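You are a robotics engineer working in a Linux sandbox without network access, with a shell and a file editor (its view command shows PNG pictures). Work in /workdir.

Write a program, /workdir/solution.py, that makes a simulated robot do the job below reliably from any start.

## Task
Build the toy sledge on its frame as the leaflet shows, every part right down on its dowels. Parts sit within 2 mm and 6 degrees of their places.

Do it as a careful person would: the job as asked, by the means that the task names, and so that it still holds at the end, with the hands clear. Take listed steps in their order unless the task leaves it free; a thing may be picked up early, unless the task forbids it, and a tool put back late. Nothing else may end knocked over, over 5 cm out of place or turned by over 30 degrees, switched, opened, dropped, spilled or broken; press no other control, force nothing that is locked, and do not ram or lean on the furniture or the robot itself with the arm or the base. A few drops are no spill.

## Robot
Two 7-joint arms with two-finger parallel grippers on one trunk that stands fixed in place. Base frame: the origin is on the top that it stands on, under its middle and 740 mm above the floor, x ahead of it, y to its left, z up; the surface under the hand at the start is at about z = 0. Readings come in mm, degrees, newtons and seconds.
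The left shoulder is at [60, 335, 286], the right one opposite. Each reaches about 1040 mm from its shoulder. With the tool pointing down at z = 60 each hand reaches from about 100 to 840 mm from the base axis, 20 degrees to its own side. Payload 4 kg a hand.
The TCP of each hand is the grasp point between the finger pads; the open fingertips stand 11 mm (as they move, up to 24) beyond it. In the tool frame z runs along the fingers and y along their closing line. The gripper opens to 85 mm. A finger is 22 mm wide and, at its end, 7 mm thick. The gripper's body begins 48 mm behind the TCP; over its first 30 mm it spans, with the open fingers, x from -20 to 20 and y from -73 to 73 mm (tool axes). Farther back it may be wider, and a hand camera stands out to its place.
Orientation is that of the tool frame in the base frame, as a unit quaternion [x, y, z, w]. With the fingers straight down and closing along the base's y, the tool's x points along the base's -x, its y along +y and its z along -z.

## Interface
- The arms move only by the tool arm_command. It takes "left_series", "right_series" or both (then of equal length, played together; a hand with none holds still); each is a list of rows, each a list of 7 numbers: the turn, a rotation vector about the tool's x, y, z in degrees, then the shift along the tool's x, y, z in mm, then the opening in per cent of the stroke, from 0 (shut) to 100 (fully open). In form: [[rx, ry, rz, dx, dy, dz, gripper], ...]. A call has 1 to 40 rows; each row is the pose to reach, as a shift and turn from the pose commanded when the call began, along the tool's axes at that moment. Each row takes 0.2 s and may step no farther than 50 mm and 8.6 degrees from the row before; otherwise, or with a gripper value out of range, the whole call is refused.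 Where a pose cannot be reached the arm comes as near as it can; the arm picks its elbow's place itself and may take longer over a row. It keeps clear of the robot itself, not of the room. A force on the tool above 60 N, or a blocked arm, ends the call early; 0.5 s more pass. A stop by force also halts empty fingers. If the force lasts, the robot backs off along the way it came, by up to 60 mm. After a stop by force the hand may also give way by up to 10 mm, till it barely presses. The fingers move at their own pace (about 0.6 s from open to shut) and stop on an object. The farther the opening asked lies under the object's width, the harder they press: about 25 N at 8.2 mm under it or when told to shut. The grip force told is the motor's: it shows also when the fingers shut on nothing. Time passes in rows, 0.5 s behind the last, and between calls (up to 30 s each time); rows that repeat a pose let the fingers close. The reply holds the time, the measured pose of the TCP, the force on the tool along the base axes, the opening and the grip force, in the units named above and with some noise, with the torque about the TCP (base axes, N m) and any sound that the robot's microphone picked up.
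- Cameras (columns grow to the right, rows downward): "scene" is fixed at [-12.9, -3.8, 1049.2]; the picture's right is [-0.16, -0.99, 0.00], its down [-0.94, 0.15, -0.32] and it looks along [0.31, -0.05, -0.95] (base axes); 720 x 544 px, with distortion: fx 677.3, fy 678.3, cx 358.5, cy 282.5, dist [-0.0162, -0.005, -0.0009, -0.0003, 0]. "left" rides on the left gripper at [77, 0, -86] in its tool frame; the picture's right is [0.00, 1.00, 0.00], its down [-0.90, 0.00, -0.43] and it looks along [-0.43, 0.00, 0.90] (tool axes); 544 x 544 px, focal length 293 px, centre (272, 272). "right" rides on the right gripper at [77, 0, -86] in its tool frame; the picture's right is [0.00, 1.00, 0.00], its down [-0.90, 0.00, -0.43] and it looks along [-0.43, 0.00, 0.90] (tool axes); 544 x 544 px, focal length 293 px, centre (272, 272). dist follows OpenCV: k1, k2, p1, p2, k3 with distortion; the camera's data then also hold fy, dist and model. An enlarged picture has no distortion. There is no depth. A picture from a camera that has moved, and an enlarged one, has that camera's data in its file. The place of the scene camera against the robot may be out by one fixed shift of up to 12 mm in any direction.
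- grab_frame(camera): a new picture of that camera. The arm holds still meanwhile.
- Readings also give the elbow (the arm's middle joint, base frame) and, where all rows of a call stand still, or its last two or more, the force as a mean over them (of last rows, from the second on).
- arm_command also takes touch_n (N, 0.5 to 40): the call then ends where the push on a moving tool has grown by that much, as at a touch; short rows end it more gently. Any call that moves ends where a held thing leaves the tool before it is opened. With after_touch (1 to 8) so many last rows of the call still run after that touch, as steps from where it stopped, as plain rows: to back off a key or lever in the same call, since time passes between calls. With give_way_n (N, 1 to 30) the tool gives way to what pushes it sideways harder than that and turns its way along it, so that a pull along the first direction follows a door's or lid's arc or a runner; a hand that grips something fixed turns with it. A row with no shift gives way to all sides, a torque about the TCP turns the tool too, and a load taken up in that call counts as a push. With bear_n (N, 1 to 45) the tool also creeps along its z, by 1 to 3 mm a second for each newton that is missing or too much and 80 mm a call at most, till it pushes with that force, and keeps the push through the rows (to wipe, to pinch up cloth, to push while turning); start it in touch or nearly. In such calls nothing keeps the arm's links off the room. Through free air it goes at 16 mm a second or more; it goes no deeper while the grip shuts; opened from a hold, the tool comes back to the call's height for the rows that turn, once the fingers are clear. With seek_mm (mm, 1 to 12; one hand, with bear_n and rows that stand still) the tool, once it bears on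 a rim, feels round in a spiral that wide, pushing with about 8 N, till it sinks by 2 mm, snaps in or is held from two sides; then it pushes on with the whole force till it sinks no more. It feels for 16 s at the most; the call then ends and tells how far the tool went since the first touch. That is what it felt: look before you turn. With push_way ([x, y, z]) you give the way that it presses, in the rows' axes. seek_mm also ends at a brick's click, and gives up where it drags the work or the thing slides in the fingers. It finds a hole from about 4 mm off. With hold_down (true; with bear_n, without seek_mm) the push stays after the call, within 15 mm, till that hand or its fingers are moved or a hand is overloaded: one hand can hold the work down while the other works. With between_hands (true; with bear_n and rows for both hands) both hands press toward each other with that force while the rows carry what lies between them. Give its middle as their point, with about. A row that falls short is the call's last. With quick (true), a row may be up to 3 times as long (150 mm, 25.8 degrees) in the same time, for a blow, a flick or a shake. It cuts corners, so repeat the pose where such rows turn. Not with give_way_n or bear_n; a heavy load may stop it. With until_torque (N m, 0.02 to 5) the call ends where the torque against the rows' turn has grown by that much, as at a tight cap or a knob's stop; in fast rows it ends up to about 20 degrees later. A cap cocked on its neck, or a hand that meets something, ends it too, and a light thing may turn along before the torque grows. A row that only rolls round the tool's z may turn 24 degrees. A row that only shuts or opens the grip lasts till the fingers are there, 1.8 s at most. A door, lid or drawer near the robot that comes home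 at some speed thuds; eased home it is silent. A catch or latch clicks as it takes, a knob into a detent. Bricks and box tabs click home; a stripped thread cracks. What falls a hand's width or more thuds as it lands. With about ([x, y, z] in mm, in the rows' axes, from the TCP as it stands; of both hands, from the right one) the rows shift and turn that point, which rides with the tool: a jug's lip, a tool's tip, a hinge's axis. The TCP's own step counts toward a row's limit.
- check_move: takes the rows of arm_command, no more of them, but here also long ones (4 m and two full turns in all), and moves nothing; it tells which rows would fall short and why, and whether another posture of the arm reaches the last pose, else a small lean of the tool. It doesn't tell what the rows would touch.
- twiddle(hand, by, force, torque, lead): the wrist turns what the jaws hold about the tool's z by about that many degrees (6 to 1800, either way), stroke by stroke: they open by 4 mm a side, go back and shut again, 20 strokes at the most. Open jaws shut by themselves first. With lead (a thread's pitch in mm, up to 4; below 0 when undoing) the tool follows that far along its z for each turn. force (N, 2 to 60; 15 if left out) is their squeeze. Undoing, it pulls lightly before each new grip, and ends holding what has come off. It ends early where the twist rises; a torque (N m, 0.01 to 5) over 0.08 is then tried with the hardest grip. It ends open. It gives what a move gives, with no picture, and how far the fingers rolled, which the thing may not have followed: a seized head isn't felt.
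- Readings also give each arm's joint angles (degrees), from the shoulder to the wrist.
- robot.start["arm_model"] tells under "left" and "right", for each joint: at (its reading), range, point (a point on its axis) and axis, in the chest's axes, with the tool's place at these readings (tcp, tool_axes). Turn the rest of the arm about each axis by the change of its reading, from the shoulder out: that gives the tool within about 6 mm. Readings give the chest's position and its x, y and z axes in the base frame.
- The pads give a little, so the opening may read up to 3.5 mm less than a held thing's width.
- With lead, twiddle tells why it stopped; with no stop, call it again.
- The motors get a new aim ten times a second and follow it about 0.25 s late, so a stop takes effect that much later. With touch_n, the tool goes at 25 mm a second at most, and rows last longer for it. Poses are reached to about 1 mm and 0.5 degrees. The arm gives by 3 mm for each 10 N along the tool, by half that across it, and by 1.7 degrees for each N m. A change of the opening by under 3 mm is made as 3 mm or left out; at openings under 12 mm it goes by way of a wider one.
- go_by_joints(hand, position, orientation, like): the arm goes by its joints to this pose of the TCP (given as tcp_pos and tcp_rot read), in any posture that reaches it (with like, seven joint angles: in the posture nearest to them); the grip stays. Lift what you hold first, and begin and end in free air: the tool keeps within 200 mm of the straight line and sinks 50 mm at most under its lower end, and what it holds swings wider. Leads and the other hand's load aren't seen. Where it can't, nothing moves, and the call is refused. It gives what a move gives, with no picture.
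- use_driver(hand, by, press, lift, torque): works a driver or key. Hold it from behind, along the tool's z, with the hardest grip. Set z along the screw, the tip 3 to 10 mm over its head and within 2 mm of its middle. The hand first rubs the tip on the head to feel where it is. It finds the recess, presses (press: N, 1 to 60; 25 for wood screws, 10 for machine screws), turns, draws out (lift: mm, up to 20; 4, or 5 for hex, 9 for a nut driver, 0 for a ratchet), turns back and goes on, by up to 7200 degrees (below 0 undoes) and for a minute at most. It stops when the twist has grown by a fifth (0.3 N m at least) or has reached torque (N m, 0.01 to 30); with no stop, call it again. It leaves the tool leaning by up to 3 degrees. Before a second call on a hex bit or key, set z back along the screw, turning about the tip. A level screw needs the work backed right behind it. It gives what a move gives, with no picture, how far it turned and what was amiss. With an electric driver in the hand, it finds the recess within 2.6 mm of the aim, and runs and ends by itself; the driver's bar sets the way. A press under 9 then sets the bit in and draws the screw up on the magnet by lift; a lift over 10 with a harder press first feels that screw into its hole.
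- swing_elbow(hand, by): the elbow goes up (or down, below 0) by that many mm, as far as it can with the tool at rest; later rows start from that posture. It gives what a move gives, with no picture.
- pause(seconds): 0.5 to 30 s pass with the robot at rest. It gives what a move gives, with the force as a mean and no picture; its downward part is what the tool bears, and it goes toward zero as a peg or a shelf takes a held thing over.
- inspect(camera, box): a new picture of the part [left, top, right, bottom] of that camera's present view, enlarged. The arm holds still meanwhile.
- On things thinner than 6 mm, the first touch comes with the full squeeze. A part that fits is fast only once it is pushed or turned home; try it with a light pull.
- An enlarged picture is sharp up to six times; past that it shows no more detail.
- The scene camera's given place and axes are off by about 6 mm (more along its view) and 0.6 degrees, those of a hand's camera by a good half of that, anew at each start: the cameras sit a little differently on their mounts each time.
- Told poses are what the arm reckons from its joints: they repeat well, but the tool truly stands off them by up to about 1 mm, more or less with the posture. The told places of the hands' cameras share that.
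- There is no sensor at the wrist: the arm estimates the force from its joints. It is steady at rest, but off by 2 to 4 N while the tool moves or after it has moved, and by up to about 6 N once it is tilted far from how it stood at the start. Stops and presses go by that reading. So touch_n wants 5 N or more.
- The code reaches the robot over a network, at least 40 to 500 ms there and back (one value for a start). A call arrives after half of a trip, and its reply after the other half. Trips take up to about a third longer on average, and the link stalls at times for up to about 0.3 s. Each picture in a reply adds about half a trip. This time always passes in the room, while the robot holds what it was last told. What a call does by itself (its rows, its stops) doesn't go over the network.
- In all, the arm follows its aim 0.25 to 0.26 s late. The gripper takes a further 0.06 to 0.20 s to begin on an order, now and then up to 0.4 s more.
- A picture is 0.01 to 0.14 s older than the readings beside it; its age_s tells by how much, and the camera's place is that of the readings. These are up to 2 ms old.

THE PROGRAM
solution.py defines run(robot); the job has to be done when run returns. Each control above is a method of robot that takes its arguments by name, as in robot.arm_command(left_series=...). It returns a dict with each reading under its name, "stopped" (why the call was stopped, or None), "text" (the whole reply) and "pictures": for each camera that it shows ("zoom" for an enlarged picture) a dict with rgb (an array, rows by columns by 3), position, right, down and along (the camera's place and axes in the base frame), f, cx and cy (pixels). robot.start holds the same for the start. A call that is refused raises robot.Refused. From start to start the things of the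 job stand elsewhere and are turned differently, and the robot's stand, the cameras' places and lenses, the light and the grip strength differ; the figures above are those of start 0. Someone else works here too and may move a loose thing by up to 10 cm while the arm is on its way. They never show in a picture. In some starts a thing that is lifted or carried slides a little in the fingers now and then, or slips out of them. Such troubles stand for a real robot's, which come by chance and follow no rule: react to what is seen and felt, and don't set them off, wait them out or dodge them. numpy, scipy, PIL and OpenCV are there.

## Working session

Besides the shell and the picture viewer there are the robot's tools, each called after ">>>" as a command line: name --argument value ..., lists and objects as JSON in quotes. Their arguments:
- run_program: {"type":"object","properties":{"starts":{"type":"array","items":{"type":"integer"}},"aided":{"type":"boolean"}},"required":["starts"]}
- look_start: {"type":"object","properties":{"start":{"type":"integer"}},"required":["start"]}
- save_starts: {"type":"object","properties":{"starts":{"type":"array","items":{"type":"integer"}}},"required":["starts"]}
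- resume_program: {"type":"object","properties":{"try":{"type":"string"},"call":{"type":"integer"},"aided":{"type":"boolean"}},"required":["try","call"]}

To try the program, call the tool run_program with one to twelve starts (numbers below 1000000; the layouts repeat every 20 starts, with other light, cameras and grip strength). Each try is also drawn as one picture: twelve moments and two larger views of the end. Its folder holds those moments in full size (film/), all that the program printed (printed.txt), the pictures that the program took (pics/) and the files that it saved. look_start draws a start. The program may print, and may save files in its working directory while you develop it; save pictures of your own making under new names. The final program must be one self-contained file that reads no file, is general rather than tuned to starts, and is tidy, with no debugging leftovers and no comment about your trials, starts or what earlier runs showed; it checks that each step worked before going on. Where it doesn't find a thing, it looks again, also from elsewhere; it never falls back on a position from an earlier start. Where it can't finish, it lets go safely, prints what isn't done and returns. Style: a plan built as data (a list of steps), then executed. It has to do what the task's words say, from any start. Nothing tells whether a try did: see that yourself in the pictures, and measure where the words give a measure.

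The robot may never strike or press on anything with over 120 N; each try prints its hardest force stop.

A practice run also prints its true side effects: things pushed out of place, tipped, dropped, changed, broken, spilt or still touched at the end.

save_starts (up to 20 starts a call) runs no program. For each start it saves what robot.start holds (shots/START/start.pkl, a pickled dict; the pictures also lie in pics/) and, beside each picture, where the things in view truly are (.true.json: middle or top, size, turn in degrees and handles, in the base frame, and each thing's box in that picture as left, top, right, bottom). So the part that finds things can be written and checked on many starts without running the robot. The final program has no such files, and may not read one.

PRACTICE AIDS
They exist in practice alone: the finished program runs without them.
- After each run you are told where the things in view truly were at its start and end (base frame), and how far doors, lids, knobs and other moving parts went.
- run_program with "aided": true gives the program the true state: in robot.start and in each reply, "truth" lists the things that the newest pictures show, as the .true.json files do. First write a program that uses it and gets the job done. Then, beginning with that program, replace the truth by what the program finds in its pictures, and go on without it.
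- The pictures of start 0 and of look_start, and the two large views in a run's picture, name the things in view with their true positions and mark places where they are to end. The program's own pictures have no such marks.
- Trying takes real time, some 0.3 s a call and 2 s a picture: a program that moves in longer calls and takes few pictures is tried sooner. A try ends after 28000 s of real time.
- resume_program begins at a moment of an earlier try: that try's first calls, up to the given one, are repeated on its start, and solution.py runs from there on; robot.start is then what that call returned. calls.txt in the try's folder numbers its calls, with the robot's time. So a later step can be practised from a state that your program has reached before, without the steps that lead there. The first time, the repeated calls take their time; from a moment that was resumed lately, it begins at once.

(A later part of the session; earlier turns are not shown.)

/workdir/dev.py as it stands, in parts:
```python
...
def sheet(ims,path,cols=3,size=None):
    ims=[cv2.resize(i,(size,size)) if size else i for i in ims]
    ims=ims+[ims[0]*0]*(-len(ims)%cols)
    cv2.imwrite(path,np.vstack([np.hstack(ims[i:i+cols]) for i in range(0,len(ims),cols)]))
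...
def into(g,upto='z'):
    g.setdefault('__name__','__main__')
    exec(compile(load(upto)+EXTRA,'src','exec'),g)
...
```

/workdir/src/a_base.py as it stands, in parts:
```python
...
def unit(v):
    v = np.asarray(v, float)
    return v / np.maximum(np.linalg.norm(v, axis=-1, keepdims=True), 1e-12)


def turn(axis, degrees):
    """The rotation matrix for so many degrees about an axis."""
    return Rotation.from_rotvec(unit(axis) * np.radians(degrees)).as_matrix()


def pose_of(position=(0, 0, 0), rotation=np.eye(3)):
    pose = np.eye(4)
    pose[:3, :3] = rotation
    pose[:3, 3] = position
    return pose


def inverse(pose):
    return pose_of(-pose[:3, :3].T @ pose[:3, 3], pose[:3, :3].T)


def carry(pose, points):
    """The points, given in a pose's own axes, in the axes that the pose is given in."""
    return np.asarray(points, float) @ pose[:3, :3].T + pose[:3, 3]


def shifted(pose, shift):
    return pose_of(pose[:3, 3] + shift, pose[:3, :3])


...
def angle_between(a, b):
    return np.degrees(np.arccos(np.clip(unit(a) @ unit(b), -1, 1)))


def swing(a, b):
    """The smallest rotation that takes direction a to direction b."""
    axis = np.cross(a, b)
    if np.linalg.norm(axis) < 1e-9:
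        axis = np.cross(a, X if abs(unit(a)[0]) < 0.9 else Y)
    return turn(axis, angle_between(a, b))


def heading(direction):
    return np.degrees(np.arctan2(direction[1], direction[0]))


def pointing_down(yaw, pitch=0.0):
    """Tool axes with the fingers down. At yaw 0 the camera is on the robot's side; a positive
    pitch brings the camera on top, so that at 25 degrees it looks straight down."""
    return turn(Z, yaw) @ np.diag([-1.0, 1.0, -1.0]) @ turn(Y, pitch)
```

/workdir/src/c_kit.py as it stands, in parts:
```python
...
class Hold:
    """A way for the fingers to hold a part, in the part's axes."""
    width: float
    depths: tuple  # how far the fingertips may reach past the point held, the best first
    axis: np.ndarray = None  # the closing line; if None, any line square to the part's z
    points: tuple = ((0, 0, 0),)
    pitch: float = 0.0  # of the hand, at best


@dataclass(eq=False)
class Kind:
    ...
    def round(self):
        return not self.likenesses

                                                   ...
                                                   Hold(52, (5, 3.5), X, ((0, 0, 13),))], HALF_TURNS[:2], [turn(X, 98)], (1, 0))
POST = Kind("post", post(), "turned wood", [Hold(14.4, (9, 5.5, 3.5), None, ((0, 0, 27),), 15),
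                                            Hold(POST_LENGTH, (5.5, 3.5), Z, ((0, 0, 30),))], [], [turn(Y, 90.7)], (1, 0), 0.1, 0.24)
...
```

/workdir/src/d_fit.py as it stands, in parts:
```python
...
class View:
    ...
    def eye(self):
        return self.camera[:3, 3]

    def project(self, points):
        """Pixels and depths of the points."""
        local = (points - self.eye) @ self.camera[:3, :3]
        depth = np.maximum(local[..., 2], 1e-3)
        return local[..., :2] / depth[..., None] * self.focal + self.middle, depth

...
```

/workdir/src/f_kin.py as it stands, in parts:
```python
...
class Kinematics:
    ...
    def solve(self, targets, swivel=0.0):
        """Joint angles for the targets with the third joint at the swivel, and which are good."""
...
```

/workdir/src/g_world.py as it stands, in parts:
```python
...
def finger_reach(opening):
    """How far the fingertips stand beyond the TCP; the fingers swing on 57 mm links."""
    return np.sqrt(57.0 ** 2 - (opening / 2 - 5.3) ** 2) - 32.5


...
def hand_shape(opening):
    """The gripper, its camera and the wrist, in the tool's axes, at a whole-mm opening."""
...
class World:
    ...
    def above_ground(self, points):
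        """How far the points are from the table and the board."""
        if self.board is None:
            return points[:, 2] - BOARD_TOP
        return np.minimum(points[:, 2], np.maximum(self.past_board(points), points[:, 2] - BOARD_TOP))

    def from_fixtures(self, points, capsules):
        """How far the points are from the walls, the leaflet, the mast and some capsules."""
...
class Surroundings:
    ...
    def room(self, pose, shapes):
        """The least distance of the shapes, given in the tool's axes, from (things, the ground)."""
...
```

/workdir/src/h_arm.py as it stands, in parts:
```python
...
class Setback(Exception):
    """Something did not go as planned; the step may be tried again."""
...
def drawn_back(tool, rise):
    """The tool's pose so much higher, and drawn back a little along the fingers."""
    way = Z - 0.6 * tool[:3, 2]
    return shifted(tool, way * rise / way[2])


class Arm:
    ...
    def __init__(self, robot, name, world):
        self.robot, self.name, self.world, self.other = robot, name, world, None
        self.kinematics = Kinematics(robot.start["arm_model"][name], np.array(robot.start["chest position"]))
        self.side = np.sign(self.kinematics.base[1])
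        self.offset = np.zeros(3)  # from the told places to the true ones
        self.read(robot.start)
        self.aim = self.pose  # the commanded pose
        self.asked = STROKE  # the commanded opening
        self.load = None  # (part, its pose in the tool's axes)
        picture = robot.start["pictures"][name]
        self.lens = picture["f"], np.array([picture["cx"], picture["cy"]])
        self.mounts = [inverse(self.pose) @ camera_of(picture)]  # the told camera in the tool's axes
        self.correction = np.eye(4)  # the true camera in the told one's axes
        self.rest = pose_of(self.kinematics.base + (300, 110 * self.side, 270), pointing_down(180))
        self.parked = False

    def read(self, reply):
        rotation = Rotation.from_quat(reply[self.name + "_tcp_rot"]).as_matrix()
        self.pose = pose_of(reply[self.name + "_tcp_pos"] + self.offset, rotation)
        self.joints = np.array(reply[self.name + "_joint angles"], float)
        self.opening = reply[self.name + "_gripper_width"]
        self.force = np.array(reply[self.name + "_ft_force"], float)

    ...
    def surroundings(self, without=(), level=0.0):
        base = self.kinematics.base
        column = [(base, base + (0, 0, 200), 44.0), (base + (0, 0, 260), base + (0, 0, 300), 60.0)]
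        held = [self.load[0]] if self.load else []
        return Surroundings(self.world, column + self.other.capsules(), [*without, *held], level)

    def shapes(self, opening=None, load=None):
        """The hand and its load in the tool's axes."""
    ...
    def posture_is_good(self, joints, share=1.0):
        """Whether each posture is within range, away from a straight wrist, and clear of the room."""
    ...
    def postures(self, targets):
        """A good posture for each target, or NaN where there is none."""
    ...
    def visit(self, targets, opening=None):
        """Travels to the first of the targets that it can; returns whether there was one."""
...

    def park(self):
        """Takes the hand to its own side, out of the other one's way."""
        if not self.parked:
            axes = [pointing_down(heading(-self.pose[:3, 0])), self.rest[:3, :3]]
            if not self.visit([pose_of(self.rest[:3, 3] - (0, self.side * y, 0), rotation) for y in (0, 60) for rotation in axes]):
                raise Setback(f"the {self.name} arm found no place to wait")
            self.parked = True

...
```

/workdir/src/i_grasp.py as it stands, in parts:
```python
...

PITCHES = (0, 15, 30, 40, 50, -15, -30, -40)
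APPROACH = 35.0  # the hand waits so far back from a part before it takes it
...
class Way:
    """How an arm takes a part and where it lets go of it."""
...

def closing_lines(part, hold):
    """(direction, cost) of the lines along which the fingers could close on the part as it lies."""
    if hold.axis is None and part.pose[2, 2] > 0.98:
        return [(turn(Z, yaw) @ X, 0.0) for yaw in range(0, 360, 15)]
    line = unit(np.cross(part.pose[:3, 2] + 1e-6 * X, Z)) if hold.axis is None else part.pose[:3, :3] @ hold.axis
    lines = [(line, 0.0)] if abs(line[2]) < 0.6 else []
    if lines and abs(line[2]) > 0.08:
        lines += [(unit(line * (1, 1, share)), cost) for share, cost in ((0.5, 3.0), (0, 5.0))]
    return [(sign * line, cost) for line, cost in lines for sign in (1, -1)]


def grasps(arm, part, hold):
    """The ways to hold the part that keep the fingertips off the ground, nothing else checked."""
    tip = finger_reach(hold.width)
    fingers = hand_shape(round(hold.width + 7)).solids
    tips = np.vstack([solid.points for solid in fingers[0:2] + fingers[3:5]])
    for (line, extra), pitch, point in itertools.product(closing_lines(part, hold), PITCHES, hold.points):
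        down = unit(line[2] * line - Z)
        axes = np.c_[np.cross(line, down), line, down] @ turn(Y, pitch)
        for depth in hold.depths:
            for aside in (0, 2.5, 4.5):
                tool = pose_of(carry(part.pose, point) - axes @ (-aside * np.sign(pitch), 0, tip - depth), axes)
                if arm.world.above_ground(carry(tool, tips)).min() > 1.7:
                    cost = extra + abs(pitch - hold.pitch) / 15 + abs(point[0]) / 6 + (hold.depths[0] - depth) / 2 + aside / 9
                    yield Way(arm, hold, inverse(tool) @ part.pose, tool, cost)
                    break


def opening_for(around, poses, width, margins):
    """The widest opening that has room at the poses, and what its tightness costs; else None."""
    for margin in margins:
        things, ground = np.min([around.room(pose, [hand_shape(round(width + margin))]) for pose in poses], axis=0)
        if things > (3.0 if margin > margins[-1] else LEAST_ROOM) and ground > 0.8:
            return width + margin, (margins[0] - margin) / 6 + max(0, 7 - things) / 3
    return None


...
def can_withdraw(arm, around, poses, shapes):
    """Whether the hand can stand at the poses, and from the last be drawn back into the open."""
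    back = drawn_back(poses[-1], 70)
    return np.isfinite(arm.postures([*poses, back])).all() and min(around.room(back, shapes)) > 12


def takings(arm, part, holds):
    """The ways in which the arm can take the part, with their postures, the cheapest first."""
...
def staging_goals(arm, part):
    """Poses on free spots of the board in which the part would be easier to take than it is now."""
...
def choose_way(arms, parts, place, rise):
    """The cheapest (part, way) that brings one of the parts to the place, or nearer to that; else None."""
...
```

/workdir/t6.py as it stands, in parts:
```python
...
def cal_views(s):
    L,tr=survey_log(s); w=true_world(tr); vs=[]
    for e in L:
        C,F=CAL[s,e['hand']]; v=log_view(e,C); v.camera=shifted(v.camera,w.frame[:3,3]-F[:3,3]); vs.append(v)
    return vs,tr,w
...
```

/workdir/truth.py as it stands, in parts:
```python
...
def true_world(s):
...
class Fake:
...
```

```bash
cd /workdir && cat > t12.py <<'E'
import dev,sys; dev.into(globals()); exec(open('truth.py').read())
def setup(s):
    w,st=true_world(s); r=Fake(st); arms=[Arm(r,n,w) for n in('left','right')]; arms[0].other,arms[1].other=arms[1],arms[0]; return w,r,arms
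if __name__=='__main__':
  for s in range(20):
    w,r,arms=setup(s); o=[]
    for a in arms:
        o.append('%s %s good=%d room=%.0f'%(a.pose[:3,3].round(),a.joints.round(),a.posture_is_good(a.joints,0.4)[0],min(a.surroundings().room(a.pose,a.shapes()))))
    print(s,w.board[:2,3],w.leaflet[:2,3],' | '.join(o))
E
python3 t12.py | sed 's/  */ /g'
```

```text
0 [364. -34.] [567. -51.] [442. 129. 295.] [ 5. 21. -32. 87. 11. 76. 142.] good=1 room=40 | [ 481. -253. 316.] [-33. 34. -75. 84. 33. 87. 139.] good=1 room=40
1 [364. 66.] [556. 78.] [481. 365. 362.] [ 38. 22. 65. 80. -20. 90. -155.] good=1 room=40 | [536. -91. 296.] [ 12. 34. -29. 65. 16. 84. 142.] good=1 room=40
2 [364. 16.] [560. 32.] [482. 251. 293.] [-32. 35. -74. 86. 34. 84. 137.] good=1 room=40 | [ 441. -132. 311.] [ 1. 21. -37. 85. 13. 79. 141.] good=1 room=40
3 [314. 16.] [506. -40.] [401. 224. 309.] [-36. 19. -71. 97. 19. 77. 142.] good=1 room=40 | [ 424. -178. 338.] [-12. 17. -46. 86. 12. 82. 145.] good=1 room=40
4 [364. -34.] [ 573. -116.] [489. 237. 279.] [-15. 24. -40. 87. 16. 74. 153.] good=1 room=40 | [ 435. -146. 338.] [ -2. 19. -40. 82. 12. 83. 142.] good=1 room=40
5 [364. 66.] [560. 54.] [516. 356. 293.] [ 30. 26. 53. 84. -21. 80. -157.] good=1 room=40 | [375. -25. 293.] [ 41. 19. -4. 86. 2. 75. 135.] good=1 room=40
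6 [314. 16.] [498. -35.] [416. 195. 296.] [-22. 20. -58. 95. 17. 75. 141.] good=1 room=40 | [368. -77. 321.] [ 26. 14. -17. 89. 4. 78. 136.] good=1 room=40
7 [364. 66.] [568. 106.] [438. 321. 343.] [-52. 34. -91. 88. 34. 92. 142.] good=1 room=40 | [459. -35. 362.] [ 29. 26. -13. 63. 6. 91. 139.] good=1 room=40
8 [364. -34.] [558. -37.] [436. 146. 333.] [ -3. 20. -42. 83. 13. 82. 142.] good=1 room=40 | [ 473. -268. 287.] [-36. 33. -73. 90. 32. 81. 141.] good=1 room=40
9 [364. -34.] [563. -95.] [439. 138. 310.] [ 3. 20. -33. 86. 11. 78. 143.] good=1 room=40 | [ 435. -150. 315.] [ -4. 20. -41. 86. 13. 79. 142.] good=1 room=40
10 [364. 66.] [573. 58.] [404. 220. 374.] [-39. 26. -87. 86. 26. 92. 134.] good=1 room=40 | [454. -76. 343.] [ 22. 23. -17. 72. 6. 86. 142.] good=1 room=40
11 [314. 16.] [515. 60.] [499. 215. 298.] [-15. 27. -47. 82. 20. 80. 148.] good=1 room=40 | [365. -91. 347.] [ 22. 11. -19. 87. 4. 82. 138.] good=1 room=40
12 [364. -34.] [565. 77.] [363. 99. 378.] [ 20. 10. -21. 83. 4. 88. 139.] good=1 room=40 | [ 420. -188. 354.] [-15. 16. -48. 85. 12. 84. 147.] good=1 room=40
13 [314. 16.] [517. -1.] [335. 172. 380.] [ 20. 1. -10. 92. 0. 87. 150.] good=1 room=40 | [ 430. -160. 354.] [-10. 19. -49. 82. 14. 86. 142.] good=1 room=40
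14 [314. -84.] [517. -88.] [454. 75. 369.] [ 22. 23. -18. 68. 7. 90. 141.] good=1 room=40 | [ 413. -203. 334.] [-31. 22. -72. 90. 21. 83. 138.] good=1 room=40
15 [314. 16.] [511. -51.] [408. 360. 367.] [115. -41. 69. 92. 39. 102. 137.] good=1 room=40 | [372. -55. 326.] [ 32. 15. -13. 86. 4. 80. 135.] good=1 room=40
16 [314. 16.] [516. 50.] [394. 238. 327.] [-30. 10. -53. 96. 8. 78. 156.] good=1 room=40 | [374. -46. 301.] [ 36. 17. -9. 88. 3. 76. 135.] good=1 room=40
17 [364. -34.] [564. -49.] [442. 126. 326.] [ 1. 22. -40. 81. 14. 82. 139.] good=1 room=40 | [ 427. -171. 339.] [-12. 18. -48. 86. 13. 83. 143.] good=1 room=40
18 [364. -34.] [561. -19.] [419. 189. 323.] [ -6. 13. -35. 91. 8. 78. 150.] good=1 room=40 | [ 440. -134. 275.] [ 1. 22. -37. 90. 14. 73. 140.] good=1 room=40
19 [364. 166.] [548. 161.] [378. 500. 320.] [ -4. 8. 29. 97. -4. 76. -147.] good=1 room=40 | [453. 81. 303.] [ 46. 37. 0. 54. -0. 88. 134.] good=1 room=40
```

```bash
cd /workdir && python3 - <<'E'
p='/workdir/src/h_arm.py'; s=open(p).read()
old=s[s.index("    def park(self"):]
new='''    def resting_place(self):
        """A place on the arm's own side, as far out as the walls allow."""
        places = self.kinematics.base + np.array([(300, y * self.side, 270) for y in range(110, -200, -30)])
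        return places[np.argmax(self.world.from_fixtures(places, []) > 150)]

    def park(self):
        """Takes the hand out of the other one's way."""
        if not self.parked:
            yaws = heading(-self.pose[:3, 0]), 180, 90 * self.side
            if not self.visit([pose_of(self.resting_place() + (x, 0, 0), pointing_down(yaw)) for x in (0, -40) for yaw in yaws]):
                raise Setback(f"the {self.name} arm found no place to wait")
            self.parked = True

    @contextlib.contextmanager
    def imagined_parked(self):
        joints = self.joints
        if not self.parked:
            self.joints = self.kinematics.solve([pose_of(self.resting_place(), pointing_down(180))])[0][0]
        try:
            yield
        finally:
            self.joints = joints
'''
s=s.replace(old,new).replace("        self.rest = pose_of(self.kinematics.base + (300, 110 * self.side, 270), pointing_down(180))\n","")
open(p,'w').write(s)
E
cat > t13.py <<'E'
from t12 import *
def why(s,xy):
    w,r,arms=setup(s); [a.park() for a in arms]
    part=min(w.parts,key=lambda p:np.linalg.norm(carry(p.pose,p.kind.shape.centre)[:2]-xy)); w.parts=[p for p in w.parts if p is part or p.kind is not part.kind]
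    for arm in arms:
      for hi,hold in enumerate(part.kind.holds):
        ways=list(grasps(arm,part,hold)); 
        if not ways: continue
        P=arm.postures([x.grasp for x in ways]); ok=np.isfinite(P[:,0]); around=arm.surroundings(); n=[len(ways),ok.sum(),0,0]; ex=[]
        for x in [x for x,o in zip(ways,ok) if o]:
            poses=[x.grasp,x.grasp@pose_of((0,0,-APPROACH/2)),x.ready]
            room=opening_for(around,poses,hold.width,(18,12,7))
            if room:
                n[2]+=1; c=can_withdraw(arm, around, [shifted(x.grasp, LIFT * Z), x.ready], arm.shapes(room[0])); n[3]+=c
                if not c: ex.append(('w',np.isfinite(arm.postures([shifted(x.grasp, LIFT * Z), x.ready,drawn_back(x.ready,70)])[:,0]).astype(int),round(min(around.room(drawn_back(x.ready,70),arm.shapes(room[0]))))))
            else: ex.append(('r',round(heading(-x.grasp[:3,2])),round(angle_between(x.grasp[:3,2],-Z)),np.round(around.room(x.grasp,[hand_shape(round(hold.width+7))]),1)))
        print(s,arm.name,hi,n,ex[:4])
why(6,(144,-414))
for xy in ((53,-239),(92,-216),(133,-402),(131,-177)): why(16,xy)
E
python3 t13.py | sed 's/array//g' | cut -c1-250
```

```text
6 left 0 [22, np.int64(5), 0, 0] [('r', 71, 30, ([-24.3,   2. ])), ('r', 71, 40, ([-24.3,   2.5])), ('r', 71, 50, ([-23.9,   2.1])), ('r', 71, 30, ([-24.3,   2.2]))]
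6 right 0 [22, np.int64(0), 0, 0] []
16 left 0 [576, np.int64(270), 69, np.int64(50)] [('r', 90, 15, ([-0.3, 16.8])), ('r', 90, 15, ([ 0.6, 20.2])), ('r', 90, 15, ([ 1.2, 22.1])), ('w', ([1, 1, 1]), 7)]
16 right 0 [576, np.int64(54), 51, np.int64(39)] [('w', ([1, 1, 1]), 7), ('w', ([1, 1, 1]), 7), ('w', ([1, 1, 1]), 6), ('w', ([1, 1, 0]), 9)]
16 left 0 [576, np.int64(288), 160, np.int64(137)] [('r', 90, 40, ([-4.8, 15.6])), ('r', 90, 40, ([-5.6, 18.2])), ('r', 90, 40, ([-5.9, 19.8])), ('r', 120, 30, ([ 3.3, 15.9]))]
16 right 0 [576, np.int64(108), 101, np.int64(80)] [('r', 90, 40, ([-4.8, 15.6])), ('r', 90, 40, ([-5.6, 18.2])), ('r', 90, 40, ([-5.9, 19.8])), ('r', 120, 30, ([ 3.3, 18.9]))]
16 left 0 [180, np.int64(81), 81, np.int64(58)] [('w', ([0, 0, 1]), 12), ('w', ([0, 0, 1]), 12), ('w', ([0, 0, 1]), 12), ('w', ([0, 0, 1]), 1)]
16 right 0 [180, np.int64(74), 74, 74] []
16 left 0 [576, np.int64(404), 360, np.int64(294)] [('r', 90, 30, ([-1.7,  7.1])), ('r', 90, 30, ([-0.7,  9.9])), ('r', 90, 30, ([ 0. , 11.7])), ('r', 90, 40, ([-21.5,   7.1]))]
16 right 0 [576, np.int64(141), 117, np.int64(102)] [('r', 90, 30, ([-1.7,  7.1])), ('r', 90, 30, ([-0.7,  9.9])), ('r', 90, 30, ([ 0. , 11.7])), ('r', 90, 40, ([-21.5,   7.1]))]
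```

```bash
cd /workdir && python3 - <<'E'
p='/workdir/src/i_grasp.py'; s=open(p).read()
old=s[s.index("def closing_lines("):s.index("def opening_for(")]
new='''def closing_lines(part, hold):
    """(direction, cost, turn) of the lines along which the fingers could close on the part as it
    lies. Where a line is askew, the part makes that turn as the pads come down on it."""
    if hold.axis is None and part.pose[2, 2] > 0.98:
        return [(turn(Z, yaw) @ X, 0.0, np.eye(3)) for yaw in range(0, 360, 15)]
    square = unit(np.cross(part.pose[:3, 2] + 1e-6 * X, Z)) if hold.axis is None else part.pose[:3, :3] @ hold.axis
    if abs(square[2]) > 0.6:
        return []
    lines = [unit(square * (1, 1, share)) for share in ((1, 0.5, 0) if abs(square[2]) > 0.08 else (1,))]
    if hold.rolls:
        lines = [turn(Z, yaw) @ square + rise * Z for yaw in (0, 15, -15, 30, -30) for rise in (0, 0.17, -0.17)]
    return [(sign * unit(line), angle_between(square, line) / 4, swing(square, line)) for line in lines for sign in (1, -1)]


def grasps(arm, part, hold):
    """The ways to hold the part that keep the fingertips off the ground, nothing else checked."""
    tip = finger_reach(hold.width)
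    fingers = hand_shape(round(hold.width + 7)).solids
    tips = np.vstack([solid.points for solid in fingers[0:2] + fingers[3:5]])
    for (line, extra, settling), pitch, point in itertools.product(closing_lines(part, hold), PITCHES, hold.points):
        down = unit(line[2] * line - Z)
        axes = np.c_[np.cross(line, down), line, down] @ turn(Y, pitch)
        held = carry(part.pose, point)
        settled = pose_of(held, settling) @ shifted(part.pose, -held)
        for depth in hold.depths:
            for aside in (0, 2.5, 4.5, 6.5):
                tool = pose_of(held - axes @ (-aside * np.sign(pitch), 0, tip - depth), axes)
                if arm.world.above_ground(carry(tool, tips)).min() > 1.7:
                    cost = extra + abs(pitch - hold.pitch) / 15 + abs(point[0]) / 6 + (hold.depths[0] - depth) / 2 + aside / 9
                    yield Way(arm, hold, inverse(tool) @ settled, tool, cost)
                    break


'''
s=s.replace(old,new).replace("PITCHES = (0, 15, 30, 40, 50, -15, -30, -40)","PITCHES = (0, 15, 30, 40, 50, 60, -15, -30, -40)")
open(p,'w').write(s)
p='/workdir/src/c_kit.py'; s=open(p).read()
s=s.replace("""    pitch: float = 0.0  # of the hand, at best
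""","""    pitch: float = 0.0  # of the hand, at best
    rolls: bool = False  # whether the part readily turns into line with the pads when it lies
""").replace("((0, 0, 27),), 15)","((0, 0, 27),), 15, True)")
open(p,'w').write(s)
E
cat >> t13.py <<'E'
E
sed -i 's/^for xy in.*//' t13.py
(python3 t13.py | sed 's/array//g' | cut -c1-250; timeout 500 python3 t11.py 6 19) > tmp/a.txt 2>&1 &
cat > t14.py <<'E'
from t12 import *
def place(x,y,z,yaw=0): return pose_of((x,y,z),turn(Z,yaw))
w,r,arms=setup(16); [a.park() for a in arms]
for p,pl in zip([p for p in w.parts if 'slat' in p.kind.name],[place(0,y,4.5) for y in(0,36,-36)]): p.place=pl; p.pose=w.frame@pl
for x,y in((-56,36),(-56,-36),(56,36),(56,-36)):
    b=choose_way(arms,[p for p in w.loose if p.kind is POST],place(x,y,9),17)
    if b: part,way=b; print(part.pose[:3,3],way.arm.name,way.cost,way.final); part.place=place(x,y,9); part.pose=w.frame@part.place
    else:
        part=[p for p in w.loose if p.kind is POST][0]; print('NONE',part.pose[:3,3])
        for a in arms: print(len(list(itertools.islice(takings(a,part,POST.holds),100))),len(staging_goals(a,part)))
E
timeout 500 python3 t14.py; wait; cat tmp/a.txt
```

```text
[ 131. -177.    0.] right 4.632445992905048 True
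[  92. -216.    0.] right 5.5571006980241755 True
[  53. -239.    0.] right 7.011823835088989 True
6 left 0 [180, np.int64(60), 0, 0] [('r', 71, 30, ([-24.2,   2.3])), ('r', 71, 30, ([-24.3,   2. ])), ('r', 71, 40, ([-24.2,   2.2])), ('r', 71, 40, ([-24.3,   2.5]))]
6 right 0 [180, np.int64(10), 2, np.int64(0)] [('r', 71, 60, ([-10.4,   2.6])), ('r', 71, 60, ([-9.5,  1.8])), ('w', ([0, 1, 1]), 29), ('w', ([0, 1, 1]), 30)]
6 wh:l10 27/29>90/29 | re:l8 90/0>90/0 | re:l10 95/-14>-90/-14 | po:NONE rows 465 gbj 0 62s
19 re:l8 -103/0>90/0 rows 458 gbj 1 44sTraceback (most recent call last):
  File "/workdir/t14.py", line 9, in <module>
    part=[p for p in w.loose if p.kind is POST][0]; print('NONE',part.pose[:3,3])
         ~~~~~~~~~~~~~~~~~~~~~~~~~~~~~~~~~~~~~~^^^
IndexError: list index out of range
```

```bash
cd /workdir && cat > t15.py <<'E'
from t6 import *
ims=[]
for s,c in ((26,(144,-414,7)),(22,(162,-333,7)),(27,(168,-199,7)),(30,(168,-194,7))):
    vs,tr,w=cal_views(s)
    v=[v for v in vs if v.arm=='right' and v.tag==('outerz' if c[1]<-300 else 'nearz')][0]
    p=v.project(np.array(c,float))[0]; im=cv2.getRectSubPix(v.rgb,(200,200),tuple(map(float,p)))
    ims.append(im[:,:,::-1])
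    if s==26: ims2=[x.rgb[:,:,::-1] for x in vs if x.arm=='right' and x.tag in('outer','wide')]
sheet(ims+ims2,'tmp/v.png',3,420)
E
python3 t15.py
```

```text
(no output)
```

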